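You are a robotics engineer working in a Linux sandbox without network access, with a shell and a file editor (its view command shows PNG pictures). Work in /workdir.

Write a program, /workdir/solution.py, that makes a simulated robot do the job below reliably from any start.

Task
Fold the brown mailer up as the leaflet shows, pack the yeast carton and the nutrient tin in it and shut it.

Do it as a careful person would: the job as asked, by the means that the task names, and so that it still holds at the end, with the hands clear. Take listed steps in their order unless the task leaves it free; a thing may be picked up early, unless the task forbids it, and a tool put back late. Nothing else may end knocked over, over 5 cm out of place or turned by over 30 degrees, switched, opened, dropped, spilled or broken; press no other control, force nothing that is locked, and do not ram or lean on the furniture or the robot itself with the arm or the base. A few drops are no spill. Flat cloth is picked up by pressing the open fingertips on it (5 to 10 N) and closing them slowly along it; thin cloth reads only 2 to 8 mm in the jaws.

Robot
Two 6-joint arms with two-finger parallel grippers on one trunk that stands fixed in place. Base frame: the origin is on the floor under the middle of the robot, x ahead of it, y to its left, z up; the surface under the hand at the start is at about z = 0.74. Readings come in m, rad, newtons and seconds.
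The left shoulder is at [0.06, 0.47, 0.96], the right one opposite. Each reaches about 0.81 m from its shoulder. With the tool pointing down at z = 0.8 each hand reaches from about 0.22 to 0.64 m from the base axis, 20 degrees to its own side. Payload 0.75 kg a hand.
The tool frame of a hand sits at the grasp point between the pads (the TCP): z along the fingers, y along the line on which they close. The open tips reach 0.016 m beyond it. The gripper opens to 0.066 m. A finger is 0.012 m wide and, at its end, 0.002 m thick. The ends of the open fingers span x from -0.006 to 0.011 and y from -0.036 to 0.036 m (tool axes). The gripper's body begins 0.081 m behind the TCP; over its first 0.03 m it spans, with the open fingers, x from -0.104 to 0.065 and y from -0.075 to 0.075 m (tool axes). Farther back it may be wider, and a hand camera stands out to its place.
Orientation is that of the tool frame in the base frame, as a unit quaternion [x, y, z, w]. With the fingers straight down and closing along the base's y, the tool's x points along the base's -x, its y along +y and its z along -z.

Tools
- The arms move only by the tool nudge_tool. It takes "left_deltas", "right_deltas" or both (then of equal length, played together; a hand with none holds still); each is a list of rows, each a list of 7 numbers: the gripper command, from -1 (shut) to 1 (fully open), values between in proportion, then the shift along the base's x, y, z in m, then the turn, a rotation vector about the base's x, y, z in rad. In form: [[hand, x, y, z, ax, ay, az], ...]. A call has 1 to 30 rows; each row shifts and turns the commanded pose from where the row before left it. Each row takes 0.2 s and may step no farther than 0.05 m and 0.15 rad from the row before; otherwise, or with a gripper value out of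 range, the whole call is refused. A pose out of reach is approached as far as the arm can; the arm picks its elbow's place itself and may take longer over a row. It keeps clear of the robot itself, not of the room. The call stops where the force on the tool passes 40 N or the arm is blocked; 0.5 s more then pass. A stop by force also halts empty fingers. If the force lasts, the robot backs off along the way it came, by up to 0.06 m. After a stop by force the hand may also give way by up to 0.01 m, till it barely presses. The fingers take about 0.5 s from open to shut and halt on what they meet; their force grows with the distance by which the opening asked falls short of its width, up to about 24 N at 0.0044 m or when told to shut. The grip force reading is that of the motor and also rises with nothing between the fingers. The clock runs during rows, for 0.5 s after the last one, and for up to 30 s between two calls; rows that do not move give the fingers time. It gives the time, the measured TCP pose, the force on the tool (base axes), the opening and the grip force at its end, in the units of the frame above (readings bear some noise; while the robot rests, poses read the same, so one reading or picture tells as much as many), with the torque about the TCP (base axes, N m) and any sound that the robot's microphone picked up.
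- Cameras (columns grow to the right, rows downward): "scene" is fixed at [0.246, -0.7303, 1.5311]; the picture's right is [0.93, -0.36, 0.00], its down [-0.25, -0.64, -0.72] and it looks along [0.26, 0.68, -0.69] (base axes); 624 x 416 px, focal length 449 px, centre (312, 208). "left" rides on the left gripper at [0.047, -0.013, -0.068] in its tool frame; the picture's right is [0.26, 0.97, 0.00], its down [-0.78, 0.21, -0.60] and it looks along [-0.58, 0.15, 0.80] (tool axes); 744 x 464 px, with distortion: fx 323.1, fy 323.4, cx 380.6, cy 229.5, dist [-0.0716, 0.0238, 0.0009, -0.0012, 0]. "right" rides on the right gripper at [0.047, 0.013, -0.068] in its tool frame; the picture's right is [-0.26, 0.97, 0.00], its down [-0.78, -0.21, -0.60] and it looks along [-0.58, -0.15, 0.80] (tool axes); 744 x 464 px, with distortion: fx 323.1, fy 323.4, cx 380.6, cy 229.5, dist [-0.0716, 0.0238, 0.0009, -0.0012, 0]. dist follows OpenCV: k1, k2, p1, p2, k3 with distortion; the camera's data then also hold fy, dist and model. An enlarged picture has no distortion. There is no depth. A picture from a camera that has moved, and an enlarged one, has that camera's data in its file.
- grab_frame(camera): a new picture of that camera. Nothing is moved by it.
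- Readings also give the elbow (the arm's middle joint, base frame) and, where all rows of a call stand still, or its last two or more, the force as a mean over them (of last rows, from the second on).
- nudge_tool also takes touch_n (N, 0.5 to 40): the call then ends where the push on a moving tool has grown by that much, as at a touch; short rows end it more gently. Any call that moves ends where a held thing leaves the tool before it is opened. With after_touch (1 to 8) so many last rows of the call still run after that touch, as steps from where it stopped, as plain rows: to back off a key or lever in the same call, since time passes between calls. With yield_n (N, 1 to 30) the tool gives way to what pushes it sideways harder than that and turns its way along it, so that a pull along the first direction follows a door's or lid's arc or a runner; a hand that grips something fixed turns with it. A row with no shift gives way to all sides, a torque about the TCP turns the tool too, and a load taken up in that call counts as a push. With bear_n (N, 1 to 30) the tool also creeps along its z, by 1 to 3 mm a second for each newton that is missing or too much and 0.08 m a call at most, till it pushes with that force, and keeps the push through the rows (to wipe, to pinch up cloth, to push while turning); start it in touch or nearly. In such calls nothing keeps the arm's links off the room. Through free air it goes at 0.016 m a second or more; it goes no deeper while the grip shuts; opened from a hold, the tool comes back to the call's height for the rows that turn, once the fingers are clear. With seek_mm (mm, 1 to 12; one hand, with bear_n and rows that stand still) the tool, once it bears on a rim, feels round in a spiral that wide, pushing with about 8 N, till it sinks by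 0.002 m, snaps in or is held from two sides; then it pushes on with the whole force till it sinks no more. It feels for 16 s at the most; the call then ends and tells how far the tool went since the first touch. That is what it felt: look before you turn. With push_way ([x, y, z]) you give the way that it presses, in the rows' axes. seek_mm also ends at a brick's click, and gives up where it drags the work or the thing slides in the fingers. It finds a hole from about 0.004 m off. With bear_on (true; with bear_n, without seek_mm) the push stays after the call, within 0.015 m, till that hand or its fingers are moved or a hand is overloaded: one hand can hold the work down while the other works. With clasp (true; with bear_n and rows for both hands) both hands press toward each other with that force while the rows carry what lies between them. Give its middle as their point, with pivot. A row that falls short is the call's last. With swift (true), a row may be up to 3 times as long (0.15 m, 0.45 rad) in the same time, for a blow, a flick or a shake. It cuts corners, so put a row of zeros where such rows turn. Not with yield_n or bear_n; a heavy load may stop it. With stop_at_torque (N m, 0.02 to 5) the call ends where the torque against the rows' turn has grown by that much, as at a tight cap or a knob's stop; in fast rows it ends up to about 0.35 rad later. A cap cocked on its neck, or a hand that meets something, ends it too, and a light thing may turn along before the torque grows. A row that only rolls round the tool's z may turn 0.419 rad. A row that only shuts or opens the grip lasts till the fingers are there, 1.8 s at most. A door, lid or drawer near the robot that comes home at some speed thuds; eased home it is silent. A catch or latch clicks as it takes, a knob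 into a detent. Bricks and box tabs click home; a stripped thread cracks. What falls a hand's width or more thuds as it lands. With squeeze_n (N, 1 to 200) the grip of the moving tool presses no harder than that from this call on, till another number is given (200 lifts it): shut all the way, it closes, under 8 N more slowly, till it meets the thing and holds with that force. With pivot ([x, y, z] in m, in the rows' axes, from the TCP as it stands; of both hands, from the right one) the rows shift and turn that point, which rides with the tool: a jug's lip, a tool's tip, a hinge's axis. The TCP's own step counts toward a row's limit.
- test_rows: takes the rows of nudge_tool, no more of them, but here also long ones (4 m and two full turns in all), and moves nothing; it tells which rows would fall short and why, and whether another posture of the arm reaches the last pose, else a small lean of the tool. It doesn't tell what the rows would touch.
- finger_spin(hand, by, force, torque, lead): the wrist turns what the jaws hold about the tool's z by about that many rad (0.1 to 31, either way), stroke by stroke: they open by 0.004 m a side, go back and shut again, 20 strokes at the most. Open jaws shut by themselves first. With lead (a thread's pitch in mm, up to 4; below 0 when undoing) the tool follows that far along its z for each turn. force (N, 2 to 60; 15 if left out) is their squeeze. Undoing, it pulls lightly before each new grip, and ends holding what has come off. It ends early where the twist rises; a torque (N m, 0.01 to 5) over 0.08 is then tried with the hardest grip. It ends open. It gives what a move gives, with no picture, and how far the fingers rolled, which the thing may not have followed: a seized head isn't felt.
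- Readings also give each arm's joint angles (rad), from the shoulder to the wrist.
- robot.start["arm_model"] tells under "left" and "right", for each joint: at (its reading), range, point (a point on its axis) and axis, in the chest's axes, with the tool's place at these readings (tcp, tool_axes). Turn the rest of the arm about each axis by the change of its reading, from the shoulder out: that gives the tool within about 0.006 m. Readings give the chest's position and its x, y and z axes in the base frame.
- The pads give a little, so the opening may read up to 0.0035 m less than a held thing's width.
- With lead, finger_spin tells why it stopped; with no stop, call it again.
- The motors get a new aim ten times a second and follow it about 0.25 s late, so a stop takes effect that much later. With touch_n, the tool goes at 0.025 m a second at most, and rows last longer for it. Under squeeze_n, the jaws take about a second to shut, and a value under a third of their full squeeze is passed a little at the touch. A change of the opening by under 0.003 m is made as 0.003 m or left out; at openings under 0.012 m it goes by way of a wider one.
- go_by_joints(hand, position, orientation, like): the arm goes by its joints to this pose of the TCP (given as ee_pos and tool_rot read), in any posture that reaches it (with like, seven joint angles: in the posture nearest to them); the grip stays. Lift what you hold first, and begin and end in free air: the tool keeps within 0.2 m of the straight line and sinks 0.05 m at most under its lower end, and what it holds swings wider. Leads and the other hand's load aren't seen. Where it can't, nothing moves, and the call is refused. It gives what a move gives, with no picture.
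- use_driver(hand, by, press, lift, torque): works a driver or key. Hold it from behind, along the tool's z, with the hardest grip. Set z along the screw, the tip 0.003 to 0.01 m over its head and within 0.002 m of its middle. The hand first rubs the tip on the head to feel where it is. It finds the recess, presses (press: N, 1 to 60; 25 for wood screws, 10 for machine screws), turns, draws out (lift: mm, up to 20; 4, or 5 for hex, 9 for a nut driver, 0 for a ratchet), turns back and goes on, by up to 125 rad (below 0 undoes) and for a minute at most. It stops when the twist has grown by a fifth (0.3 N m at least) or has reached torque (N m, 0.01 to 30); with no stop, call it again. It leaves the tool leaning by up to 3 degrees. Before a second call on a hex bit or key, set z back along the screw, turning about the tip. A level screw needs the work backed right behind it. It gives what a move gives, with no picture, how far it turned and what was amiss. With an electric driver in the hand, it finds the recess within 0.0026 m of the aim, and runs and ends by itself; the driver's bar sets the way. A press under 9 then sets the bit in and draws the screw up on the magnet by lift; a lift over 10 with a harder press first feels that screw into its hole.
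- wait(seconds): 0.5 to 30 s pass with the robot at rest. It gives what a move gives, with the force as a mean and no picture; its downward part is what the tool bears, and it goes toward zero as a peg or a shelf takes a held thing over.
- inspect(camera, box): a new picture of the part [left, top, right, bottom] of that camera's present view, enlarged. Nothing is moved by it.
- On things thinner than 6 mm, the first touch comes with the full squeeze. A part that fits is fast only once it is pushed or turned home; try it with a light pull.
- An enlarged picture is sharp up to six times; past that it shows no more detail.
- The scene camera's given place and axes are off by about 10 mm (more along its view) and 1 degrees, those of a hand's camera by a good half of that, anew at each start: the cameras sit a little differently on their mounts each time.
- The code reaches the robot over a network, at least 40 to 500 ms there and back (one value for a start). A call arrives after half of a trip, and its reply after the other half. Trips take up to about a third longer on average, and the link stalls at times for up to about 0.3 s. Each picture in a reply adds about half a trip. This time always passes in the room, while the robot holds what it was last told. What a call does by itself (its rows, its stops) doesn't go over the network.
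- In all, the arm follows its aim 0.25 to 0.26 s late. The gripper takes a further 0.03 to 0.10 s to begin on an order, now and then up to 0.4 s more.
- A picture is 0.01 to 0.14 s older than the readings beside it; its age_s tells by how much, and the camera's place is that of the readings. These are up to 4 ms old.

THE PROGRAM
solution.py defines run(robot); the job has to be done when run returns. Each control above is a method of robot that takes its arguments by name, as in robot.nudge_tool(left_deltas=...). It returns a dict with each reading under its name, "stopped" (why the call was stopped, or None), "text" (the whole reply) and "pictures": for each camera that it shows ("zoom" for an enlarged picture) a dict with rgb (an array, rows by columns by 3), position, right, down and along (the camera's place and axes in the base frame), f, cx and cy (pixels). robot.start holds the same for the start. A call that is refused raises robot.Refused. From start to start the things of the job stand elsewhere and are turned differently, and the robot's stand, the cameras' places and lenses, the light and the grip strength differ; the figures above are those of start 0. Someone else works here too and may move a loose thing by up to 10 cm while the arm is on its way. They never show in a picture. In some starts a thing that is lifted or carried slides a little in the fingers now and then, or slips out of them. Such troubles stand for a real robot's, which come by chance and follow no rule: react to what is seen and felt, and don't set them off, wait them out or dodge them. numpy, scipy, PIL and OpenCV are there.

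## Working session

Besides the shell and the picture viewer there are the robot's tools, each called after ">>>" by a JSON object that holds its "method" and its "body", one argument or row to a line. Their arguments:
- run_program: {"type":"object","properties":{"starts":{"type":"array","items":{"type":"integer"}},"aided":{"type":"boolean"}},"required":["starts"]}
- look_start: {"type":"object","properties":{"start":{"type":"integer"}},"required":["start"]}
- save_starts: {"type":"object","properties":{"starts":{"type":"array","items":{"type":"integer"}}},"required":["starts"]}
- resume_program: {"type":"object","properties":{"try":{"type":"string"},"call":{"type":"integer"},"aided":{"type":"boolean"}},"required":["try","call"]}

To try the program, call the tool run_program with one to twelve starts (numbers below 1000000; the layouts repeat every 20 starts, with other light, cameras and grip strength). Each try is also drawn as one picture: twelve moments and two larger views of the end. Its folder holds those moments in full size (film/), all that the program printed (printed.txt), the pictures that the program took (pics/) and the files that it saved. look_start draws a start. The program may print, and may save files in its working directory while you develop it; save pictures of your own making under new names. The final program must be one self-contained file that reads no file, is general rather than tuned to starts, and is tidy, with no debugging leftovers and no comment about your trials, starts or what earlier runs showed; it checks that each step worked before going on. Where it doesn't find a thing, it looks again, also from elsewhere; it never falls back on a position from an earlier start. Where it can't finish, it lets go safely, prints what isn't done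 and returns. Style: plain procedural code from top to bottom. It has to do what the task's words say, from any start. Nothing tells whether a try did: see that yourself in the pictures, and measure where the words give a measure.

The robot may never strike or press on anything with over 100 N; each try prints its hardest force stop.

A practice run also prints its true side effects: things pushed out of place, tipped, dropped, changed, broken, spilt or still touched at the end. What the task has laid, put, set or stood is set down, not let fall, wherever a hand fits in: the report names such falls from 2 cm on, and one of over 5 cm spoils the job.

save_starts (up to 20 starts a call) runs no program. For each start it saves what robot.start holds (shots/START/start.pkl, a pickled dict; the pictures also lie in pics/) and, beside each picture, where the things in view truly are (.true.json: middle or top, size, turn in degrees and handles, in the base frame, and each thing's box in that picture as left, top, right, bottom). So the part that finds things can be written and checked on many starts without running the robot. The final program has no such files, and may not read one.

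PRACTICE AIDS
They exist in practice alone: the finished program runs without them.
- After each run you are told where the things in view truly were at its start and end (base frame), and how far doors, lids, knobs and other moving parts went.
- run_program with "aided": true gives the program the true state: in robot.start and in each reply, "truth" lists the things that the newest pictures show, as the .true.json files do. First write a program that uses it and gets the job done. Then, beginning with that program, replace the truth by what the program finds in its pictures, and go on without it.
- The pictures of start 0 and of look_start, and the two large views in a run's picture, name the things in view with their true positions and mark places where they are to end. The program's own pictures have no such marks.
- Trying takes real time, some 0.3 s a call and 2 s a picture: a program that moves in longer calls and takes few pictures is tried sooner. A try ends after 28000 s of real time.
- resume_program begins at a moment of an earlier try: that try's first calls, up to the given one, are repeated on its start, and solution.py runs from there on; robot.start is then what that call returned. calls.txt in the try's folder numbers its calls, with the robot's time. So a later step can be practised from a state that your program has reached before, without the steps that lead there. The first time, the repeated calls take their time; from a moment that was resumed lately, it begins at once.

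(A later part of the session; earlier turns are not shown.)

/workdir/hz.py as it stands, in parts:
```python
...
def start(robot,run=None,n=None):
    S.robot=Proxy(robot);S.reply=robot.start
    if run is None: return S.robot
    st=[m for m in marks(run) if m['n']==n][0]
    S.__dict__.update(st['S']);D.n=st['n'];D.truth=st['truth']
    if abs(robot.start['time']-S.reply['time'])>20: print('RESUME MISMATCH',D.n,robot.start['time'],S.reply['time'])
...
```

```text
truly, at the end (base frame, m): brown mailer left wall top middle [0.351, 0.166, 0.802], turned to 93.8 degrees (shut 90.0, open 0.0); brown mailer right wall top middle [0.355, -0.014, 0.802], turned to 90.5 degrees (shut 90.0, open 0.0); brown mailer left outer wall middle [0.351, 0.17, 0.772], turned to 89.6 degrees (shut 90.0, open 0.0); brown mailer left lid wing middle [0.351, 0.158, 0.778], turned to 90.6 degrees (shut 90.0, open 0.0); brown mailer right outer wall middle [0.355, -0.017, 0.772], turned to 89.5 degrees (shut 90.0, open 0.0); brown mailer left inner wall middle [0.351, 0.163, 0.772], turned to 85.5 degrees (shut 90.0, open 0.0); brown mailer right lid wing middle [0.355, -0.006, 0.778], turned to 89.9 degrees (shut 90.0, open 0.0); brown mailer right inner wall middle [0.355, -0.01, 0.772], turned to 88.8 degrees (shut 90.0, open 0.0); brown mailer lid middle [0.353, 0.076, 0.8], turned to 91.0 degrees (shut 90.0, open 0.0); brown mailer front wall middle [0.291, 0.075, 0.772], turned to 89.1 degrees (shut 90.0, open 0.0); brown mailer tuck flap middle [0.294, 0.075, 0.771], turned to 88.6 degrees (shut 90.0, open 0.0); brown mailer back wall middle [0.414, 0.078, 0.772], turned to 91.2 degrees (shut 90.0, open 0.0)
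truly, parts that move: brown mailer right inner wall turns from 90 (shut) to 0 (open) degrees: 0 at the start, 0 to 100.7 on the way, 88.8 at the end; brown mailer right wall top turns from 90 (shut) to 0 (open) degrees: 0 at the start, -0.3 to 98.6 on the way, 90.5 at the end; brown mailer left outer wall turns from 90 (shut) to 0 (open) degrees: 0 at the start, -0.1 to 90.5 on the way, 89.6 at the end; brown mailer left front ear turns from 90 (shut) to 0 (open) degrees: -0 at the start, -27.8 to 148.8 on the way, 89.5 at the end; brown mailer right outer wall turns from 90 (shut) to 0 (open) degrees: 0 at the start, -0.1 to 90.5 on the way, 89.5 at the end; brown mailer left wall top turns from 90 (shut) to 0 (open) degrees: 0 at the start, 0 to 98.1 on the way, 93.8 at the end; brown mailer left inner wall turns from 90 (shut) to 0 (open) degrees: 0 at the start, 0 to 110 on the way, 85.5 at the end; brown mailer right back ear turns from 90 (shut) to 0 (open) degrees: 0 at the start, -5.7 to 142.1 on the way, 89.6 at the end
The mailer is folded, packed and shut.

start 147: the program ran to its end; ended at 1613 s after 740 calls; force stops 2, the hardest at 40 N; side effects: none; picture: runs/067_start147/film.png
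truly, at the start (base frame, m): brown mailer middle [0.268, 0.021, 0.741], turned -63.0 degrees; yeast carton middle [0.405, 0.316, 0.749], turned 141.0 degrees; brown mailer inside top [0.271, 0.023, 0.743], turned -63.0 degrees; nutrient tin middle [0.317, -0.276, 0.749], turned 7.0 degrees; brown mailer right outer wall middle [0.324, -0.09, 0.741], turned to 0.0 degrees (shut 90.0, open 0.0); brown mailer right wall top middle [0.339, -0.12, 0.741], turned to 0.0 degrees (shut 90.0, open 0.0); brown mailer right inner wall middle [0.354, -0.15, 0.741], turned to 0.0 degrees (shut 90.0, open 0.0); brown mailer right back ear middle [0.402, -0.043, 0.741], turned to 0.0 degrees (shut 90.0, open 0.0); brown mailer right front ear middle [0.24, -0.125, 0.741], turned to -0.0 degrees (shut 90.0, open 0.0); brown mailer left back ear middle [0.296, 0.167, 0.741], turned to 0.0 degrees (shut 90.0, open 0.0); brown mailer back wall middle [0.35, 0.063, 0.741], turned to -0.0 degrees (shut 90.0, open 0.0); brown mailer front wall middle [0.186, -0.02, 0.741], turned to 0.0 degrees (shut 90.0, open 0.0); brown mailer left lid wing middle [0.384, 0.197, 0.741], turned to 0.0 degrees (shut 90.0, open 0.0); brown mailer right lid wing middle [0.479, 0.01, 0.741], turned to 0.0 degrees (shut 90.0, open 0.0); brown mailer left outer wall middle [0.212, 0.132, 0.741], turned to 0.0 degrees (shut 90.0, open 0.0); brown mailer lid middle [0.431, 0.103, 0.741], turned to -0.0 degrees (shut 90.0, open 0.0)
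truly, at the end (base frame, m): brown mailer left wall top middle [0.343, 0.156, 0.802], turned to 91.0 degrees (shut 90.0, open 0.0); brown mailer right wall top middle [0.345, -0.025, 0.802], turned to 93.2 degrees (shut 90.0, open 0.0); brown mailer right outer wall middle [0.346, -0.028, 0.772], turned to 89.6 degrees (shut 90.0, open 0.0); brown mailer left outer wall middle [0.343, 0.159, 0.772], turned to 89.6 degrees (shut 90.0, open 0.0); brown mailer right lid wing middle [0.345, -0.017, 0.778], turned to 89.3 degrees (shut 90.0, open 0.0); brown mailer left lid wing middle [0.343, 0.148, 0.778], turned to 90.3 degrees (shut 90.0, open 0.0); brown mailer right inner wall middle [0.345, -0.021, 0.772], turned to 86.1 degrees (shut 90.0, open 0.0); brown mailer left inner wall middle [0.343, 0.152, 0.772], turned to 88.3 degrees (shut 90.0, open 0.0); brown mailer lid middle [0.344, 0.066, 0.8], turned to 91.0 degrees (shut 90.0, open 0.0); brown mailer front wall middle [0.282, 0.065, 0.772], turned to 89.1 degrees (shut 90.0, open 0.0); brown mailer tuck flap middle [0.285, 0.065, 0.771], turned to 88.6 degrees (shut 90.0, open 0.0); brown mailer back wall middle [0.405, 0.067, 0.772], turned to 91.2 degrees (shut 90.0, open 0.0); mailer leaflet middle [0.562, -0.386, 0.873], turned -73.0 degrees
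truly, parts that move: brown mailer right outer wall turns from 90 (shut) to 0 (open) degrees: 0 at the start, -0.1 to 90.5 on the way, 89.6 at the end; brown mailer right wall top turns from 90 (shut) to 0 (open) degrees: 0 at the start, -0.2 to 99.1 on the way, 93.2 at the end; brown mailer right inner wall turns from 90 (shut) to 0 (open) degrees: 0 at the start, -6.2 to 109.1 on the way, 86.1 at the end; brown mailer right back ear turns from 90 (shut) to 0 (open) degrees: 0 at the start, -5.4 to 145.3 on the way, 89.6 at the end; brown mailer right front ear turns from 90 (shut) to 0 (open) degrees: -0 at the start, -22.5 to 146.3 on the way, 89.5 at the end; brown mailer left back ear turns from 90 (shut) to 0 (open) degrees: 0 at the start, -0.8 to 145.2 on the way, 89.6 at the end; brown mailer back wall turns from 90 (shut) to 0 (open) degrees: -0 at the start, -0 to 91.2 on the way, 91.2 at the end; brown mailer front wall turns from 90 (shut) to 0 (open) degrees: 0 at the start, 0 to 146.2 on the way, 89.1 at the end
Drawing back, as a hand was stopped on its way.
Drawing back, as a hand was stopped on its way.
Drawing back, as the yeast carton is not in the hand.
The mailer is folded, packed and shut.

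start 148: the program ran to its end; ended at 1361 s after 592 calls; force stops 0; side effects: none; picture: runs/067_start148/film.png
truly, at the start (base frame, m): brown mailer middle [0.305, -0.081, 0.741], turned -76.0 degrees; yeast carton middle [0.403, 0.32, 0.749], turned -151.0 degrees; brown mailer inside top [0.309, -0.08, 0.743], turned -76.0 degrees; nutrient tin middle [0.398, -0.376, 0.749], turned -137.0 degrees; brown mailer right inner wall middle [0.352, -0.267, 0.741], turned to 0.0 degrees (shut 90.0, open 0.0); brown mailer right back ear middle [0.422, -0.173, 0.741], turned to 0.0 degrees (shut 90.0, open 0.0); brown mailer right wall top middle [0.344, -0.234, 0.741], turned to 0.0 degrees (shut 90.0, open 0.0); brown mailer right outer wall middle [0.336, -0.201, 0.741], turned to 0.0 degrees (shut 90.0, open 0.0); brown mailer right lid wing middle [0.509, -0.137, 0.741], turned to 0.0 degrees (shut 90.0, open 0.0); mailer leaflet middle [0.635, -0.434, 0.873], turned -98.0 degrees; brown mailer left wall top middle [0.266, 0.072, 0.741], turned to 0.0 degrees (shut 90.0, open 0.0); brown mailer left inner wall middle [0.257, 0.104, 0.741], turned to 0.0 degrees (shut 90.0, open 0.0); brown mailer left outer wall middle [0.274, 0.039, 0.741], turned to 0.0 degrees (shut 90.0, open 0.0); brown mailer left back ear middle [0.364, 0.055, 0.741], turned to 0.0 degrees (shut 90.0, open 0.0); brown mailer right front ear middle [0.246, -0.218, 0.741], turned to -0.0 degrees (shut 90.0, open 0.0); brown mailer back wall middle [0.394, -0.059, 0.741], turned to -0.0 degrees (shut 90.0, open 0.0)
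truly, at the end (base frame, m): brown mailer left wall top middle [0.352, 0.169, 0.802], turned to 93.2 degrees (shut 90.0, open 0.0); brown mailer right wall top middle [0.358, -0.011, 0.802], turned to 93.4 degrees (shut 90.0, open 0.0); brown mailer left outer wall middle [0.352, 0.173, 0.772], turned to 89.6 degrees (shut 90.0, open 0.0); brown mailer left lid wing middle [0.352, 0.161, 0.778], turned to 89.0 degrees (shut 90.0, open 0.0); brown mailer right outer wall middle [0.358, -0.014, 0.772], turned to 89.6 degrees (shut 90.0, open 0.0); brown mailer left inner wall middle [0.352, 0.165, 0.772], turned to 86.1 degrees (shut 90.0, open 0.0); brown mailer right lid wing middle [0.358, -0.003, 0.778], turned to 90.8 degrees (shut 90.0, open 0.0); brown mailer right inner wall middle [0.358, -0.007, 0.772], turned to 85.9 degrees (shut 90.0, open 0.0); brown mailer lid middle [0.355, 0.079, 0.8], turned to 91.0 degrees (shut 90.0, open 0.0); brown mailer front wall middle [0.293, 0.077, 0.772], turned to 89.2 degrees (shut 90.0, open 0.0); brown mailer tuck flap middle [0.296, 0.077, 0.771], turned to 88.6 degrees (shut 90.0, open 0.0); brown mailer back wall middle [0.416, 0.081, 0.772], turned to 91.2 degrees (shut 90.0, open 0.0)
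truly, parts that move: brown mailer right inner wall turns from 90 (shut) to 0 (open) degrees: 0 at the start, 0 to 108.6 on the way, 85.9 at the end; brown mailer right back ear turns from 90 (shut) to 0 (open) degrees: 0 at the start, -5.9 to 146.4 on the way, 89.6 at the end; brown mailer right wall top turns from 90 (shut) to 0 (open) degrees: 0 at the start, -0.2 to 99.2 on the way, 93.4 at the end; brown mailer right outer wall turns from 90 (shut) to 0 (open) degrees: 0 at the start, -0.1 to 90.5 on the way, 89.6 at the end; brown mailer right lid wing turns from 90 (shut) to 0 (open) degrees: 0 at the start, 0 to 158 on the way, 90.8 at the end; brown mailer left wall top turns from 90 (shut) to 0 (open) degrees: 0 at the start, 0 to 98.9 on the way, 93.2 at the end; brown mailer left inner wall turns from 90 (shut) to 0 (open) degrees: 0 at the start, 0 to 100 on the way, 86.1 at the end; brown mailer left outer wall turns from 90 (shut) to 0 (open) degrees: 0 at the start, -0.1 to 90.4 on the way, 89.6 at the end
The mailer is folded, packed and shut.

start 149: the program ran to its end; ended at 1556 s after 711 calls; force stops 1, the hardest at 40 N; side effects: none; picture: runs/067_start149/film.png
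truly, at the start (base frame, m): brown mailer middle [0.287, 0.046, 0.741], turned -92.0 degrees; yeast carton middle [0.367, 0.333, 0.749], turned -162.0 degrees; brown mailer inside top [0.291, 0.045, 0.743], turned -92.0 degrees; nutrient tin middle [0.39, -0.392, 0.749], turned 67.0 degrees; brown mailer left outer wall middle [0.29, 0.17, 0.741], turned to 0.0 degrees (shut 90.0, open 0.0); brown mailer left back ear middle [0.38, 0.16, 0.741], turned to 0.0 degrees (shut 90.0, open 0.0); brown mailer left wall top middle [0.291, 0.203, 0.741], turned to 0.0 degrees (shut 90.0, open 0.0); brown mailer left inner wall middle [0.292, 0.237, 0.741], turned to 0.0 degrees (shut 90.0, open 0.0); brown mailer back wall middle [0.379, 0.043, 0.741], turned to -0.0 degrees (shut 90.0, open 0.0); brown mailer left front ear middle [0.199, 0.165, 0.741], turned to -0.0 degrees (shut 90.0, open 0.0); brown mailer right outer wall middle [0.283, -0.078, 0.741], turned to 0.0 degrees (shut 90.0, open 0.0); brown mailer right wall top middle [0.282, -0.112, 0.741], turned to 0.0 degrees (shut 90.0, open 0.0); brown mailer right inner wall middle [0.282, -0.146, 0.741], turned to 0.0 degrees (shut 90.0, open 0.0); brown mailer left lid wing middle [0.473, 0.145, 0.741], turned to 0.0 degrees (shut 90.0, open 0.0); brown mailer right front ear middle [0.193, -0.069, 0.741], turned to -0.0 degrees (shut 90.0, open 0.0); brown mailer front wall middle [0.195, 0.048, 0.741], turned to 0.0 degrees (shut 90.0, open 0.0)
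truly, at the end (base frame, m): brown mailer middle [0.357, 0.095, 0.741], turned -87.0 degrees; yeast carton middle [0.368, 0.458, 0.749], turned 90.0 degrees; brown mailer inside top [0.361, 0.096, 0.743], turned -87.0 degrees; nutrient tin middle [0.39, -0.392, 0.749], turned 67.0 degrees; brown mailer left lid wing middle [0.409, 0.203, 0.863], turned to 1.1 degrees (shut 90.0, open 0.0); brown mailer right lid wing middle [0.421, -0.006, 0.863], turned to 0.0 degrees (shut 90.0, open 0.0); brown mailer right wall top middle [0.362, 0.005, 0.802], turned to 93.7 degrees (shut 90.0, open 0.0); brown mailer left wall top middle [0.353, 0.186, 0.802], turned to 93.6 degrees (shut 90.0, open 0.0); brown mailer tuck flap middle [0.409, 0.098, 0.949], turned to -0.1 degrees (shut 90.0, open 0.0); brown mailer right front ear middle [0.328, 0.004, 0.77], turned to 89.5 degrees (shut 90.0, open 0.0); brown mailer right outer wall middle [0.362, 0.002, 0.772], turned to 89.6 degrees (shut 90.0, open 0.0); brown mailer left outer wall middle [0.352, 0.189, 0.772], turned to 89.6 degrees (shut 90.0, open 0.0); brown mailer right inner wall middle [0.362, 0.009, 0.772], turned to 85.6 degrees (shut 90.0, open 0.0); brown mailer left front ear middle [0.319, 0.184, 0.77], turned to 89.5 degrees (shut 90.0, open 0.0); brown mailer left inner wall middle [0.353, 0.182, 0.772], turned to 85.7 degrees (shut 90.0, open 0.0); brown mailer left back ear middle [0.387, 0.187, 0.771], turned to 89.5 degrees (shut 90.0, open 0.0)
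truly, parts that move: brown mailer left outer wall turns from 90 (shut) to 0 (open) degrees: 0 at the start, -0.1 to 90.4 on the way, 89.6 at the end; brown mailer left back ear turns from 90 (shut) to 0 (open) degrees: 0 at the start, -0.8 to 145.8 on the way, 89.5 at the end; brown mailer left wall top turns from 90 (shut) to 0 (open) degrees: 0 at the start, -0.3 to 99.1 on the way, 93.6 at the end; brown mailer left inner wall turns from 90 (shut) to 0 (open) degrees: 0 at the start, -0.4 to 100.2 on the way, 85.7 at the end; brown mailer back wall turns from 90 (shut) to 0 (open) degrees: -0 at the start, -0 to 89.8 on the way, 89.8 at the end; brown mailer left front ear turns from 90 (shut) to 0 (open) degrees: -0 at the start, -29.1 to 148.5 on the way, 89.5 at the end; brown mailer right outer wall turns from 90 (shut) to 0 (open) degrees: 0 at the start, -0.3 to 90.4 on the way, 89.6 at the end; brown mailer right wall top turns from 90 (shut) to 0 (open) degrees: 0 at the start, -0.2 to 99.3 on the way, 93.7 at the end
Drawing back, as the side fell back flat.
Drawing back, as a hand was stopped on its way.
Not done: folding the mailer, packing the yeast carton, packing the nutrient tin, shutting the lid (the right inner panel would not stay as it was folded).

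start 150: the program ran to its end; ended at 1286 s after 655 calls; force stops 0; side effects: none; picture: runs/067_start150/film.png
truly, at the start (base frame, m): brown mailer middle [0.269, 0.001, 0.741], turned -89.0 degrees; yeast carton middle [0.428, 0.313, 0.749], turned -61.0 degrees; brown mailer inside top [0.273, 0.001, 0.743], turned -89.0 degrees; nutrient tin middle [0.35, -0.369, 0.749], turned -141.0 degrees; brown mailer right back ear middle [0.362, -0.114, 0.741], turned to 0.0 degrees (shut 90.0, open 0.0); brown mailer right inner wall middle [0.273, -0.19, 0.741], turned to 0.0 degrees (shut 90.0, open 0.0); brown mailer right wall top middle [0.272, -0.156, 0.741], turned to 0.0 degrees (shut 90.0, open 0.0); brown mailer right lid wing middle [0.455, -0.1, 0.741], turned to 0.0 degrees (shut 90.0, open 0.0); brown mailer right outer wall middle [0.271, -0.123, 0.741], turned to 0.0 degrees (shut 90.0, open 0.0); brown mailer left back ear middle [0.358, 0.12, 0.741], turned to 0.0 degrees (shut 90.0, open 0.0); brown mailer left wall top middle [0.266, 0.159, 0.741], turned to 0.0 degrees (shut 90.0, open 0.0); brown mailer left outer wall middle [0.267, 0.125, 0.741], turned to 0.0 degrees (shut 90.0, open 0.0); brown mailer left inner wall middle [0.266, 0.193, 0.741], turned to 0.0 degrees (shut 90.0, open 0.0); brown mailer back wall middle [0.361, 0.003, 0.741], turned to -0.0 degrees (shut 90.0, open 0.0); brown mailer left lid wing middle [0.451, 0.109, 0.741], turned to 0.0 degrees (shut 90.0, open 0.0); brown mailer lid middle [0.452, 0.005, 0.741], turned to -0.0 degrees (shut 90.0, open 0.0)
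truly, at the end (base frame, m): brown mailer left wall top middle [0.354, 0.169, 0.802], turned to 92.9 degrees (shut 90.0, open 0.0); brown mailer right wall top middle [0.358, -0.012, 0.802], turned to 94.0 degrees (shut 90.0, open 0.0); brown mailer left outer wall middle [0.354, 0.172, 0.772], turned to 89.6 degrees (shut 90.0, open 0.0); brown mailer right outer wall middle [0.358, -0.015, 0.772], turned to 89.6 degrees (shut 90.0, open 0.0); brown mailer left lid wing middle [0.355, 0.16, 0.778], turned to 90.2 degrees (shut 90.0, open 0.0); brown mailer right lid wing middle [0.358, -0.004, 0.778], turned to 90.3 degrees (shut 90.0, open 0.0); brown mailer left inner wall middle [0.355, 0.165, 0.772], turned to 86.4 degrees (shut 90.0, open 0.0); brown mailer right inner wall middle [0.358, -0.008, 0.772], turned to 85.3 degrees (shut 90.0, open 0.0); brown mailer lid middle [0.357, 0.078, 0.8], turned to 91.0 degrees (shut 90.0, open 0.0); brown mailer front wall middle [0.294, 0.077, 0.772], turned to 89.1 degrees (shut 90.0, open 0.0); brown mailer tuck flap middle [0.297, 0.077, 0.771], turned to 88.6 degrees (shut 90.0, open 0.0); brown mailer back wall middle [0.417, 0.08, 0.772], turned to 91.2 degrees (shut 90.0, open 0.0); mailer leaflet middle [0.613, -0.349, 0.873], turned -80.0 degrees
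truly, parts that move: brown mailer right back ear turns from 90 (shut) to 0 (open) degrees: 0 at the start, -5.2 to 148.7 on the way, 89.6 at the end; brown mailer right inner wall turns from 90 (shut) to 0 (open) degrees: 0 at the start, 0 to 100.7 on the way, 85.3 at the end; brown mailer right wall top turns from 90 (shut) to 0 (open) degrees: 0 at the start, -0.2 to 98.3 on the way, 94 at the end; brown mailer right lid wing turns from 90 (shut) to 0 (open) degrees: 0 at the start, 0 to 157.3 on the way, 90.3 at the end; brown mailer right outer wall turns from 90 (shut) to 0 (open) degrees: 0 at the start, -0.3 to 90.4 on the way, 89.6 at the end; brown mailer left back ear turns from 90 (shut) to 0 (open) degrees: 0 at the start, -0.9 to 142.4 on the way, 89.6 at the end; brown mailer left wall top turns from 90 (shut) to 0 (open) degrees: 0 at the start, 0 to 98.1 on the way, 92.9 at the end; brown mailer left outer wall turns from 90 (shut) to 0 (open) degrees: 0 at the start, -0.1 to 90.4 on the way, 89.6 at the end
The mailer is folded, packed and shut.
```

```bash
cd /workdir && ls runs/067_start149 && head -c 1500 runs/067_start149/calls.txt && grep -n -i -E "click|stopp" runs/067_start149/calls.txt | cut -c1-400 | head -20
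```

```text
calls.txt
film
film.png
pics
printed.txt
solution.py
1 1.8 s go_by_joints
2 3.6 s go_by_joints
3 5.2 s nudge_tool
4 5.3 s grab_frame
5 5.5 s grab_frame
6 5.7 s grab_frame
7 8.0 s nudge_tool
8 8.1 s grab_frame
9 8.3 s grab_frame
10 11.7 s nudge_tool
11 12.0 s grab_frame
12 12.1 s grab_frame
13 16.7 s nudge_tool
14 16.8 s grab_frame
15 17.0 s grab_frame
16 20.3 s nudge_tool
17 20.4 s grab_frame
18 20.6 s grab_frame
19 23.7 s nudge_tool
20 23.8 s grab_frame
21 24.0 s grab_frame
22 26.7 s nudge_tool
23 26.8 s grab_frame
24 27.0 s grab_frame
25 40.4 s grab_frame
26 43.4 s nudge_tool
27 43.5 s grab_frame
28 48.4 s nudge_tool
29 48.5 s grab_frame
30 50.1 s nudge_tool
31 51.9 s nudge_tool
32 54.3 s nudge_tool
33 55.8 s nudge_tool
34 59.6 s nudge_tool
35 61.2 s nudge_tool
36 62.2 s nudge_tool
37 63.9 s nudge_tool
38 65.7 s nudge_tool
39 68.1 s nudge_tool
40 68.2 s grab_frame
41 68.5 s grab_frame
42 72.3 s nudge_tool
43 72.4 s grab_frame
44 76.2 s nudge_tool
45 76.3 s grab_frame
46 78.0 s nudge_tool
47 82.2 s nudge_tool
48 84.7 s nudge_tool
49 88.7 s nudge_tool
50 88.8 s grab_frame
51 89.0 s grab_frame
52 91.6 s nudge_tool
53 91.7 s grab_frame
54 91.9 s grab_frame
55 92.2 s grab_frame
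56 94.5 s nudge_tool
57 94.6 s grab_frame
58 94.8 s grab_frame
59 98.0 s nudge_tool
60 98.1 s grab_frame
61 98.3 s grab_frame
62 102.9 s nudge_tool
63 103.0 s grab_frame
64 103.2 s grab_frame
65 106.6 s nudge_tool
66 106.7 s grab_frame
67 106.9 s grab_frame
68 110.0 s nudge_tool
69 110.2 s grab_frame
70 110.4 s grab_frame
71 113.1 s nudge_tool
72 113.2 s gr
```

```bash
cd /workdir && cat hz.py | head -120; cat batch_stub.py; cat lg.py
```

```text
"""dev harness: loads src/*.py as one module, counts calls, keeps truth, logs to dbg.txt, snapshots state before each step"""
import os
for k in('OMP_NUM_THREADS','OPENBLAS_NUM_THREADS'): os.environ.setdefault(k,'1')
import glob, pickle, copy, types, sys, numpy as np, cv2, time, traceback
cv2.setNumThreads(1)
np.set_printoptions(precision=1,suppress=True,linewidth=170)
C=types.ModuleType('core');sys.modules['core']=C
for f in sorted(glob.glob('/workdir/src/*.py')): exec(compile(open(f).read(),f,'exec'),C.__dict__)
globals().update({k:v for k,v in C.__dict__.items() if not k.startswith('__') and k!='run'})
D=types.SimpleNamespace(n=0,truth={},seen=[],live=False,fix=False,spy=False,depth=0)
def log(*a):
    if D.live: print('#%d'%D.n,*a,file=open('dbg.txt','a'))
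def dump(f,x):
    if D.live: pickle.dump(x,open(f,'ab'))
def loads(f):
    with open(f,'rb') as h:
        while 1:
            try: yield pickle.load(h)
            except EOFError: return
def slim(r): return {k:v for k,v in r.items() if k not in('pictures','truth','text')}
class Proxy:
    def __init__(s,r): s.r=r;s.start=r.start;s.Refused=r.Refused;upd(r.start);D.live=True
    def __getattr__(s,k):
        def f(**kw):
            try: r=getattr(s.r,k)(**kw)
            except s.r.Refused as e: D.n+=1;log('REFUSED',k,str(e)[:200]);raise
            D.n+=1;upd(r)
            if r.get('stopped'): log('STOP',r['stopped'][:150])
            for l in r['text'].split('\n'):
                if any(w in l.lower() for w in('sound','click','thud','short','heard','out of reach')): log('TXT',l[:200])
            if k=='nudge_tool': dump('log.pk',(D.n,{h:dict(goal=a.goal,told=a.told,sag=a.sag,way=a.way,q=a.q,offset=a.offset) for h,a in S.arm.items()},slim(r),[h for h in HANDS if h+'_deltas' in kw],S.place))
            return r
        return f
def upd(r):
    if r.get('truth'):
        for t in r['truth']: D.truth[t['name'].replace('brown mailer ','')]=dict(t,n=D.n)
        D.seen=[t['name'].replace('brown mailer ','') for t in r['truth']]
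_mv=C.make_view
def _make_view(camera,picture):
    if D.live:
        os.makedirs('im',exist_ok=True);cv2.imwrite('im/%d.jpg'%D.n,picture['rgb'][...,::-1],[1,96,cv2.IMWRITE_JPEG_SAMPLING_FACTOR,0x111111])
        dump('views.pk',(D.n,camera,dict(picture,rgb=None),slim(S.reply),(S.arm,S.place,S.fold),D.truth,[f.name for f in traceback.extract_stack() if '/src/' in f.filename]))
    return _mv(camera,picture)
C.make_view=_make_view
def folder(run): return glob.glob('/workdir/runs/%03d_start%s'%(int(str(run).split('.')[0]),(str(run).split('.')+['*'])[1]))[0]
def marks(run): return list(loads(folder(run)+'/marks.pk'))
def start(robot,run=None,n=None):
    S.robot=Proxy(robot);S.reply=robot.start
    if run is None: return S.robot
    st=[m for m in marks(run) if m['n']==n][0]
    S.__dict__.update(st['S']);D.n=st['n'];D.truth=st['truth']
    if abs(robot.start['time']-S.reply['time'])>20: print('RESUME MISMATCH',D.n,robot.start['time'],S.reply['time'])
def mark(label):
    st={k:v for k,v in S.__dict__.items() if k!='robot'};st['reply']=slim(S.reply);st['heard']=''
    dump('marks.pk',dict(S=st,n=D.n,truth=D.truth,label=label));log('==',label,'t=%d'%S.reply['time'])
TN={'front':'front wall','back':'back wall','lid':'lid','tuck':'tuck flap'}
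for h in HANDS: TN.update({h+' front ear':h+' front ear',h+' back ear':h+' back ear',h+' wing':h+' lid wing',h+' outer':h+' outer wall',h+' top':h+' wall top',h+' inner':h+' inner wall'})
SH={n:{'front':'F','back':'B','lid':'Lid','tuck':'Tk'}.get(n,''.join(w[0] for w in n.split())) for n in TN}
def tplace(T=None):
    m=(T or D.truth)['brown mailer'];return np.array([m['centre'][0],m['centre'][1],np.radians(m['yaw']+90)])
def tfold(T=None):
    T=T or D.truth;return {n:T[t]['now'] if t in T else 0 for n,t in TN.items()}
def mm(p): return '(%s)'%','.join('%.0f'%x for x in np.array(p)*[1000,1000,57.3])
def angs():
    "true folds that changed since last told"
    if 'brown mailer' not in D.truth: return ''
    f=tfold();old=getattr(D,'old',None) or dict.fromkeys(f,0);ch=[n for n in f if abs(f[n]-old[n])>2.5];D.old={n:f[n] if n in ch else old[n] for n in f};m=D.truth['brown mailer']
    return ' '.join('%s=%.0f'%(SH[n],f[n]) for n in ch)+' @'+mm(tplace())+(' tilt%s'%m['tilt'] if m['tilt'] else '')
def local(p): return (p-spot(0,0))@box_axes()
def hand_str(h): return h[0]+str((local(true_pose(h)[0])*1000).round().astype(int)).replace('  ',' ')+'g%.0f/%.0f'%(S.reply[h+'_finger_gap']*1000,S.reply[h+'_finger_force'])
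def overlay(view,place=None,fold=None,reach=3):
    im=view.rgb[...,::-1].astype('u1').copy();poses=panel_poses(S.place if place is None else place,fold or S.fold)
    im[view.hidden>0,0]=110
    for p in outline_in(view,poses)[2]: cv2.circle(im,(int(p[0]*16),int(p[1]*16)),14,(0,0,255),-1,cv2.LINE_AA,4)
    for p in match_edges(view,poses,reach).at: cv2.circle(im,(int(p[0]*16),int(p[1]*16)),14,(0,255,0),-1,cv2.LINE_AA,4)
    return im
def load_views(run,want=lambda n,stack:True):
    "yields (n, view, truth, stack) with S set as it was"
    d=folder(run)
    for n,camera,picture,reply,(arm,place,fold),T,stack in loads(d+'/views.pk'):
        if want(n,stack):
            S.reply,S.arm,S.place,S.fold=reply,arm,place,fold
            yield n,_mv(camera,dict(picture,rgb=cv2.imread(d+'/im/%d.jpg'%n)[...,::-1])),T,stack
def sheet(ims,cols=3,w=500,out='/workdir/v/s1.png'):
    ims=[cv2.resize(i,(w,int(w*0.624)),interpolation=cv2.INTER_AREA) for i in ims];ims+=[ims[0]*0]*(-len(ims)%cols)
    cv2.imwrite(out,np.vstack([np.hstack(ims[i:i+cols]) for i in range(0,len(ims),cols)]))
def wrap(name,before=None,after=None):
    f=getattr(C,name,None)
    if not f: return
    def g(*a,**k):
        if before: before(*a)
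        try: r=f(*a,**k)
        except Unfinished as e:
            if not getattr(e,'told',0): e.told=1;log('UNFINISHED',e,' '.join(x.name+':%d'%x.lineno for x in traceback.extract_tb(e.__traceback__) if '/src/' in x.filename),*map(hand_str,HANDS))
            raise
        if after: after(r,*a)
        return r
    setattr(C,name,g);globals()[name]=g
STEPS='calibrate_arms clear_away break_back break_front raise_front raise_back fold_ear lift_side lock_side set_lid_upright pack square_wing square_tuck lower_lid finish_lid'.split()
def _spy(h):
    if D.live and D.spy: C.look(h);C.look('scene');log('   spy',hand_str(h),angs())
C.spy=_spy
def instrument():
    for k in STEPS: wrap(k,lambda *a,k=k:mark(' '.join([k]+[x for x in a if isinstance(x,str)])))
    wrap('seat_side',lambda h:mark('seat '+h))
    wrap('fit_mailer',None,lambda r,*a:setattr(D,'fit',r));wrap('judge',None,lambda r,*a:setattr(D,'fit',r))
    def est(names): return ' '.join('%s=%.0f'%(SH[n],D.fit.fold[n]) for n in names)+' n%d/%.2f'%(D.fit.count,D.fit.share)+(' e'+mm(D.fit.place-tplace()) if D.truth else mm(D.fit.place))
    def exam(r,*names):
        log('EXAM',est(dict.fromkeys(names+('front','back','lid'))),'| true',angs())
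        if D.truth:
            bad=[n for n,a in tfold().items() if abs(a-S.fold[n])>10 and D.truth.get(TN[n],{}).get('n',0)>=D.n-1]
            if bad: log('MISS',*['%s=%.0f(%.0f)'%(SH[n],S.fold[n],tfold()[n]) for n in bad])
            if D.fix: S.fold.update({n:tfold()[n] for n in bad})
    wrap('examine',None,exam)
    wrap('glance',lambda *a:setattr(D,'was',S.place),lambda r,h,loose={}:log(' glance',est(loose),'d'+mm(S.place-D.was),'|',angs()))
    wrap('fit_arms',None,lambda r,*a:log('CAL',r,*[(S.arm[h].offset*1000).round().astype(int) for h in HANDS],mm(S.place-tplace()) if D.truth else ''))
    def good(r,view,name):
        t=D.truth.get(name);log(' good',name[-6:],view.camera,None if r is None else mm(r),t and ('true',mm([*t['centre'][:2],np.radians(t['yaw'])]),t['foot_top_z'][0],t['tilt']))
    wrap('good_in',None,good)
    wrap('take',None,lambda r,name:log(' took',r,hand_str(GOODS[name].hand)))
import sys; sys.path.insert(0,'/workdir')
from hz import *
@guarded
def run(robot):
    C.run(start(robot))
"lg.py RUN.START a b [l|r]: goal / error log"
from hz import *
a,b=int(sys.argv[2]),int(sys.argv[3]);m=marks(sys.argv[1])[-1];S.__dict__.update(m['S'])
I=lambda x:' '.join('%d'%round(v) for v in x)
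for n,arms,r,moved,place in loads(folder(sys.argv[1])+'/log.pk'):
    if a<=n<=b:
        S.reply=r;S.place=place
        for h in moved:
            if h[0] in (sys.argv[4:] or 'lr'):
                g=arms[h]['goal'];p,R=true_pose(h)
                print(n,h[0],'goal',I(local(g['p'])*1000),'err',((p-g['p'])@box_axes()*1000),'rot',I(np.degrees(turn_between(g['R'],R))),'ld',I(g['load'][:3]),'F',I(r[h+'_force']),'gap %.0f>%.1f/%.0f'%(g['gap']*1000,r[h+'_finger_gap']*1000,r[h+'_finger_force']))
```

View /workdir/runs/067_start149/film.png

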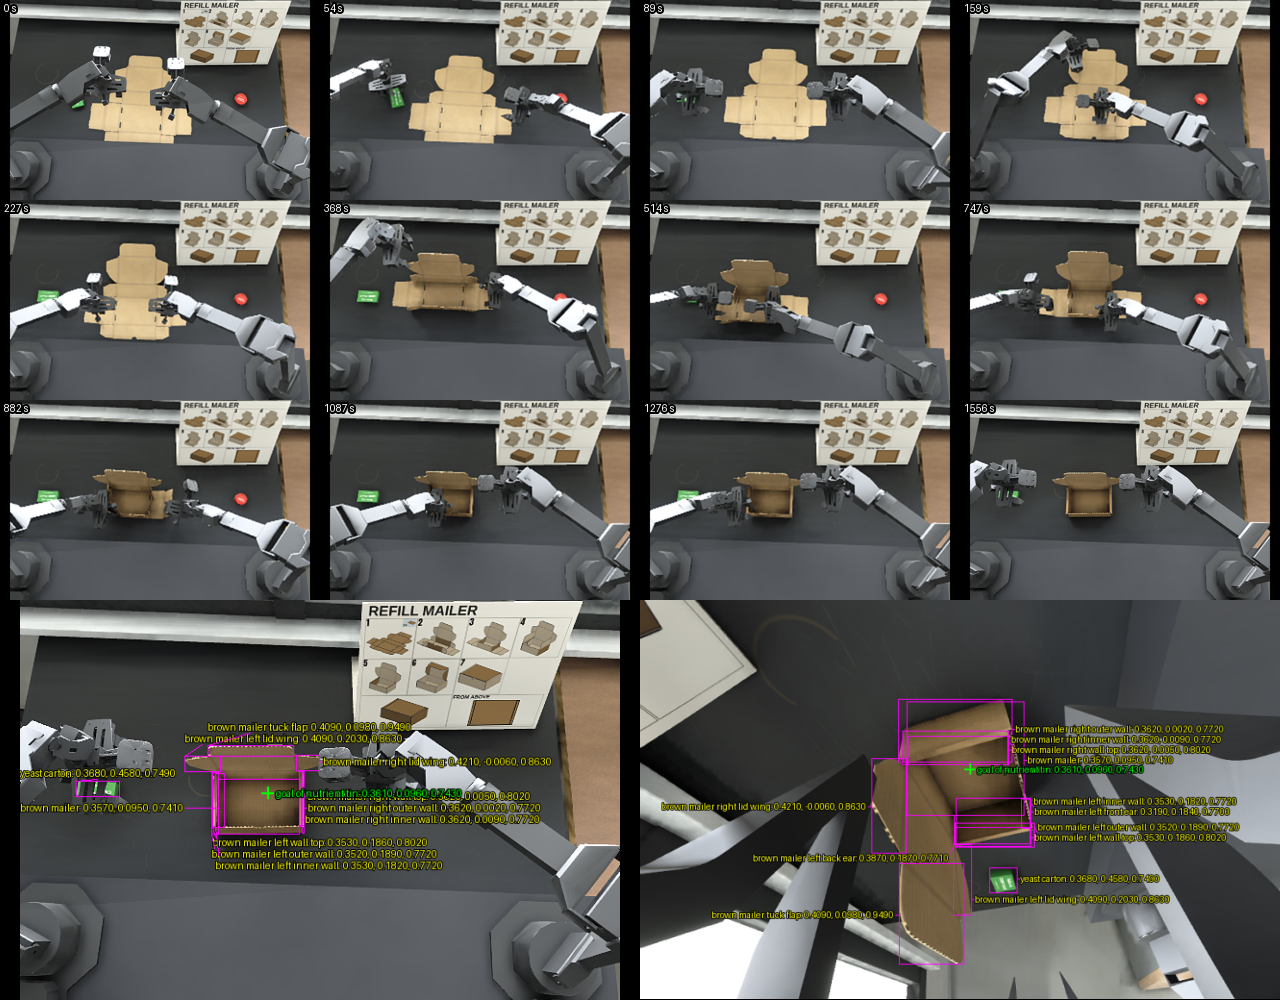

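```bash
cd /workdir && awk 'NR>340{printf "%s:%s%s ", $1, substr($4,1,2), ($4=="nudge_tool"?sprintf("%.0f",$2-t):""); } {t=$2}' runs/067_start149/calls.txt | sed 's/:nu/:/g'; echo; ls runs/067_start149/pics | tail -5; ls runs/067_start149/pics | wc -l; sed -n 120,200p hz.py
```

```text
341:7 342:gr 343:2 344:2 345:2 346:4 347:gr 348:2 349:1 350:1 351:2 352:3 353:5 354:5 355:3 356:1 357:1 358:1 359:gr 360:2 361:2 362:5 363:2 364:6 365:2 366:2 367:1 368:3 369:1 370:6 371:gr 372:gr 373:5 374:gr 375:2 376:2 377:4 378:5 379:7 380:2 381:4 382:2 383:3 384:1 385:2 386:2 387:2 388:3 389:1 390:3 391:1 392:1 393:1 394:3 395:6 396:2 397:1 398:1 399:go 400:4 401:go 402:2 403:gr 404:gr 405:7 406:1 407:gr 408:2 409:1 410:2 411:2 412:4 413:gr 414:2 415:2 416:3 417:4 418:4 419:3 420:1 421:1 422:1 423:gr 424:2 425:2 426:5 427:2 428:6 429:2 430:2 431:1 432:3 433:1 434:6 435:gr 436:gr 437:7 438:gr 439:2 440:2 441:2 442:5 443:7 444:4 445:3 446:1 447:2 448:2 449:2 450:2 451:2 452:2 453:2 454:3 455:2 456:2 457:2 458:5 459:1 460:go 461:1 462:go 463:2 464:gr 465:gr 466:8 467:gr 468:2 469:2 470:2 471:4 472:4 473:3 474:2 475:2 476:2 477:3 478:2 479:2 480:2 481:2 482:3 483:2 484:2 485:2 486:2 487:3 488:3 489:1 490:3 491:1 492:1 493:3 494:6 495:2 496:1 497:6 498:gr 499:gr 500:8 501:gr 502:2 503:2 504:2 505:1 506:2 507:1 508:6 509:gr 510:gr 511:7 512:gr 513:2 514:1 515:2 516:2 517:4 518:4 519:3 520:3 521:2 522:2 523:3 524:2 525:2 526:2 527:2 528:3 529:2 530:6 531:2 532:2 533:3 534:2 535:1 536:3 537:1 538:1 539:3 540:6 541:2 542:1 543:6 544:gr 545:gr 546:8 547:gr 548:2 549:1 550:2 551:2 552:4 553:4 554:3 555:2 556:2 557:2 558:3 559:2 560:2 561:2 562:2 563:3 564:2 565:2 566:2 567:2 568:3 569:2 570:1 571:3 572:1 573:3 574:6 575:2 576:1 577:6 578:gr 579:gr 580:8 581:gr 582:2 583:1 584:1 585:2 586:2 587:4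 588:4 589:3 590:2 591:2 592:2 593:3 594:3 595:2 596:2 597:2 598:3 599:2 600:2 601:2 602:2 603:3 604:2 605:1 606:3 607:1 608:1 609:1 610:1 611:1 612:3 613:6 614:2 615:1 616:6 617:gr 618:gr 619:7 620:gr 621:2 622:2 623:2 624:4 625:1 626:4 627:3 628:2 629:2 630:2 631:3 632:2 633:2 634:2 635:2 636:2 637:3 638:2 639:2 640:2 641:2 642:3 643:2 644:1 645:3 646:1 647:1 648:1 649:1 650:1 651:3 652:6 653:2 654:1 655:6 656:go 657:1 658:go 659:2 660:gr 661:gr 662:8 663:gr 664:2 665:1 666:2 667:2 668:4 669:1 670:4 671:3 672:1 673:2 674:2 675:2 676:3 677:2 678:2 679:2 680:2 681:2 682:3 683:2 684:2 685:2 686:2 687:3 688:2 689:1 690:3 691:1 692:1 693:3 694:6 695:2 696:2 697:6 698:go 699:1 700:go 701:2 702:gr 703:gr 704:3 705:1 706:1 707:1 708:2 709:1 710:1 711:1 
720_left.png
760_left.json
760_left.png
761_right.json
761_right.png
264
    wrap('take',None,lambda r,name:log(' took',r,hand_str(GOODS[name].hand)))
    wrap('withdraw',lambda:log('WITHDRAW'))
    wrap('man_posts',lambda:any(a.adrift for a in S.arm.values()) and log('posts'))
    def spy(r,h,*a):
        if D.spy and len(a)>3: C.look(h);log('  ',[f.name+':%d'%f.lineno for f in traceback.extract_stack() if '/src/' in f.filename][-1],hand_str(h),angs())
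    wrap('work',None,spy);wrap('move',None,spy)
def guarded(f):
    def run(robot):
        if robot: instrument()
        try: f(robot)
        except Unfinished as e: print('UNFINISHED',e)
        except Exception: log(traceback.format_exc());print(traceback.format_exc()[-400:])
        if robot: mark('end')
    return run
```

```bash
cd /workdir; for f in runs/065_start12[0-7]/dbg.txt; do grep -E "== (seat|lock)|click" $f | sed -E 's/TXT.*(click.*)/\1/' | cut -c1-60 | tr '\n' ';'; echo; done
```

```text
#374 == lock_side left t=850;#385 == seat left t=886;#390 click;#436 == lock_side right t=1009;#446 == seat right t=1044;#450 click;
#343 == lock_side left t=819;#356 == seat left t=858;#361 click;#409 == lock_side right t=982;#428 == seat right t=1040;#430 click;
#355 == lock_side left t=826;#367 == seat left t=864;#369 click;#422 == lock_side right t=991;#432 == seat right t=1025;#434 click;
#368 == lock_side left t=823;#380 == seat left t=860;#382 click;#433 == lock_side right t=981;#443 == seat right t=1013;#445 click;
#357 == lock_side left t=805;#385 == seat left t=874;#389 click;#434 == lock_side right t=990;#442 == seat right t=1021;#446 click;
#392 == lock_side left t=817;#418 == seat left t=881;#423 click;#474 == lock_side right t=1003;#484 == seat right t=1035;#488 click;
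#382 == lock_side left t=816;#396 == seat left t=854;#401 click;#451 == lock_side right t=973;#471 == seat right t=1029;#476 click;
#391 == lock_side left t=783;#407 == seat left t=820;#412 click;#461 == lock_side right t=931;#471 == seat right t=962;#473 click;
```

```bash
cd /workdir && cat > solution.py <<'EOF'
def run(robot):
    print(robot.start['stopped']); print([l[:200] for l in robot.start['text'].split('\n') if any(w in l.lower() for w in ('sound','click','force:'))])
    print([(t['name'],t['now']) for t in robot.start.get('truth') or [] if 'right' in t['name'] and 'now' in t])
EOF
```

```text
(no output)
```

>>> {"method": "resume_program", "body": {
  "try": "067_start149",
  "call": 450,
  "aided": true
}}

```text
start 149: the program ran to its end; ended at 961 s after 0 calls; force stops 1, the hardest at 40 N; side effects: refill front is still touched; refill right side is still touched; refill right inner is still touched; picture: runs/068_start149/film.png
truly, at the start (base frame, m): brown mailer middle [0.287, 0.046, 0.741], turned -92.0 degrees; yeast carton middle [0.367, 0.333, 0.749], turned -162.0 degrees; brown mailer inside top [0.291, 0.045, 0.743], turned -92.0 degrees; nutrient tin middle [0.39, -0.392, 0.749], turned 67.0 degrees; brown mailer left outer wall middle [0.29, 0.17, 0.741], turned to 0.0 degrees (shut 90.0, open 0.0); brown mailer left back ear middle [0.38, 0.16, 0.741], turned to 0.0 degrees (shut 90.0, open 0.0); brown mailer left wall top middle [0.291, 0.203, 0.741], turned to 0.0 degrees (shut 90.0, open 0.0); brown mailer left inner wall middle [0.292, 0.237, 0.741], turned to 0.0 degrees (shut 90.0, open 0.0); brown mailer back wall middle [0.379, 0.043, 0.741], turned to -0.0 degrees (shut 90.0, open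 0.0); brown mailer left front ear middle [0.199, 0.165, 0.741], turned to -0.0 degrees (shut 90.0, open 0.0); brown mailer right outer wall middle [0.283, -0.078, 0.741], turned to 0.0 degrees (shut 90.0, open 0.0); brown mailer right wall top middle [0.282, -0.112, 0.741], turned to 0.0 degrees (shut 90.0, open 0.0); brown mailer right inner wall middle [0.282, -0.146, 0.741], turned to 0.0 degrees (shut 90.0, open 0.0); brown mailer left lid wing middle [0.473, 0.145, 0.741], turned to 0.0 degrees (shut 90.0, open 0.0); brown mailer right front ear middle [0.193, -0.069, 0.741], turned to -0.0 degrees (shut 90.0, open 0.0); brown mailer front wall middle [0.195, 0.048, 0.741], turned to 0.0 degrees (shut 90.0, open 0.0)
truly, at the end (base frame, m): brown mailer middle [0.352, 0.098, 0.741], turned -92.0 degrees; yeast carton middle [0.368, 0.458, 0.749], turned 90.0 degrees; brown mailer inside top [0.356, 0.098, 0.743], turned -92.0 degrees; nutrient tin middle [0.39, -0.392, 0.749], turned 67.0 degrees; brown mailer right inner wall middle [0.349, 0.012, 0.774], turned to 100.7 degrees (shut 90.0, open 0.0); brown mailer right outer wall middle [0.349, 0.005, 0.772], turned to 90.3 degrees (shut 90.0, open 0.0); brown mailer right wall top middle [0.349, 0.009, 0.803], turned to 79.6 degrees (shut 90.0, open 0.0); brown mailer front wall middle [0.291, 0.101, 0.772], turned to 91.2 degrees (shut 90.0, open 0.0); brown mailer right back ear middle [0.383, 0.007, 0.771], turned to 89.8 degrees (shut 90.0, open 0.0); brown mailer left inner wall middle [0.356, 0.185, 0.772], turned to 85.6 degrees (shut 90.0, open 0.0); brown mailer left wall top middle [0.356, 0.189, 0.802], turned to 93.8 degrees (shut 90.0, open 0.0); brown mailer left outer wall middle [0.356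, 0.192, 0.772], turned to 89.6 degrees (shut 90.0, open 0.0); brown mailer left back ear middle [0.39, 0.187, 0.771], turned to 89.5 degrees (shut 90.0, open 0.0); brown mailer right lid wing middle [0.408, -0.008, 0.864], turned to 0.0 degrees (shut 90.0, open 0.0); brown mailer back wall middle [0.414, 0.096, 0.772], turned to 89.0 degrees (shut 90.0, open 0.0); brown mailer lid middle [0.412, 0.096, 0.862], turned to 3.9 degrees (shut 90.0, open 0.0)
truly, parts that move: brown mailer left outer wall turns from 90 (shut) to 0 (open) degrees: 0 at the start, -0.1 to 90.4 on the way, 89.6 at the end; brown mailer left back ear turns from 90 (shut) to 0 (open) degrees: 0 at the start, -0.8 to 145.8 on the way, 89.5 at the end; brown mailer left wall top turns from 90 (shut) to 0 (open) degrees: 0 at the start, -0.3 to 99.1 on the way, 93.8 at the end; brown mailer left inner wall turns from 90 (shut) to 0 (open) degrees: 0 at the start, -0.4 to 100.2 on the way, 85.6 at the end; brown mailer back wall turns from 90 (shut) to 0 (open) degrees: -0 at the start, -0 to 89 on the way, 89 at the end; brown mailer left front ear turns from 90 (shut) to 0 (open) degrees: -0 at the start, -29.1 to 148.5 on the way, 89.6 at the end; brown mailer right outer wall turns from 90 (shut) to 0 (open) degrees: 0 at the start, -0.3 to 90.4 on the way, 90.3 at the end; brown mailer right wall top turns from 90 (shut) to 0 (open) degrees: 0 at the start, -0.2 to 99.3 on the way, 79.6 at the end
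stopped in row 10 (left hand): the force on the tool passed its limit at 40 N (the readings are from after the stop); the commanded pose is now the measured one
['left_force: [-4.9, 2.5, 3.0]', 'left_finger_force: 32.1', 'right_force: [5.4, 11.0, 5.0]', 'right_finger_force: 16.4', 'heard: click, click']
[('brown mailer right front ear', 89.8), ('brown mailer right inner wall', 100.7), ('brown mailer right outer wall', 90.3), ('brown mailer right wall top', 79.6), ('brown mailer right back ear', 89.8), ('brown mailer right lid wing', 0.0)]
```

```bash
cd /workdir && cat t16.py; python3 t16.py 65 | cut -c1-200; awk 'NR>2{printf "%s:%s%s ", $1, substr($4,1,2), ($4=="nudge_tool"?sprintf("%.0f",$2-t):sprintf("@%.0f",$2)); } {t=$2}' runs/067_start147/calls.txt | sed 's/:nu/:/g' | grep -o -E "([0-9]+:[a-z@0-9]+ ){22}[0-9]+:go@[0-9]+" | cut -c1-400
```

```text
"largest force reading per step and hand"
from hz import *
W={}
for run in sys.argv[1:]:
  for d in glob.glob('/workdir/runs/%03d_*'%int(run)):
    ms=[(m['n'],m['label']) for m in loads(d+'/marks.pk')]
    for n,arms,r,moved,place in loads(d+'/log.pk'):
        lab=[l for k,l in ms if k<n][-1:] or ['']
        for h in HANDS:
            k=(lab[0],h[0]);W.setdefault(k,{});W[k][d]=max(W[k].get(d,0),np.linalg.norm(r[h+'_force']))
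for k,v in W.items():
    if max(v.values())>29: print(*k,sorted(round(x) for x in v.values()))
clear_away nutrient tin l [15, 16, 17, 18, 19, 19, 22, 22, 23, 25, 26, 30]
clear_away nutrient tin r [18, 20, 20, 21, 23, 25, 26, 26, 27, 27, 28, 30]
break_back l [27, 28, 28, 29, 30, 30, 30, 31, 31, 31, 32, 33]
break_back r [25, 25, 25, 26, 27, 27, 28, 28, 29, 30, 31, 31]
break_front l [32, 32, 32, 32, 32, 32, 33, 33, 34, 35, 35, 35]
break_front r [25, 26, 26, 27, 27, 27, 28, 29, 30, 31, 31, 31]
raise_front l [25, 25, 25, 26, 26, 27, 27, 28, 29, 29, 30, 31]
raise_back l [19, 24, 27, 28, 28, 29, 29, 29, 29, 30, 30, 31]
fold_ear left back r [26, 27, 27, 28, 29, 29, 29, 29, 29, 30, 30, 33]
fold_ear right back l [26, 29, 30, 30, 30, 30, 31, 31, 32, 33, 34, 34]
fold_ear right front l [23, 25, 26, 27, 27, 28, 28, 30, 31, 32, 32, 33]
fold_ear left front r [23, 24, 25, 25, 25, 26, 26, 28, 28, 28, 30, 31]
seat left l [18, 23, 24, 25, 25, 27, 27, 28, 29, 29, 32, 34]
seat right r [25, 26, 26, 26, 28, 28, 29, 29, 32, 33, 35, 38]
pack nutrient tin r [23, 24, 25, 26, 27, 28, 28, 29, 29, 29, 29, 31]
square_wing right l [24, 24, 26, 27, 28, 29, 30, 31, 31, 31, 32, 34]
square_wing right r [20, 23, 27, 27, 27, 27, 28, 28, 29, 29, 31, 31]
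square_tuck r [22, 23, 24, 24, 25, 26, 26, 28, 28, 29, 30, 32]
lower_lid r [22, 24, 24, 24, 24, 26, 26, 27, 27, 27, 28, 32]
389:2 390:4 391:5 392:7 393:1 394:2 395:4 396:2 397:3 398:2 399:2 400:2 401:3 402:1 403:2 404:1 405:1 406:3 407:6 408:2 409:2 410:1 411:go@900
439:3 440:5 441:5 442:3 443:1 444:2 445:1 446:gr@979 447:2 448:2 449:5 450:2 451:4 452:2 453:2 454:2 455:3 456:2 457:2 458:2 459:6 460:1 461:go@1016
469:3 470:1 471:1 472:2 473:2 474:4 475:gr@1041 476:2 477:1 478:2 479:4 480:2 481:4 482:2 483:2 484:2 485:3 486:2 487:2 488:2 489:6 490:1 491:go@1077
```

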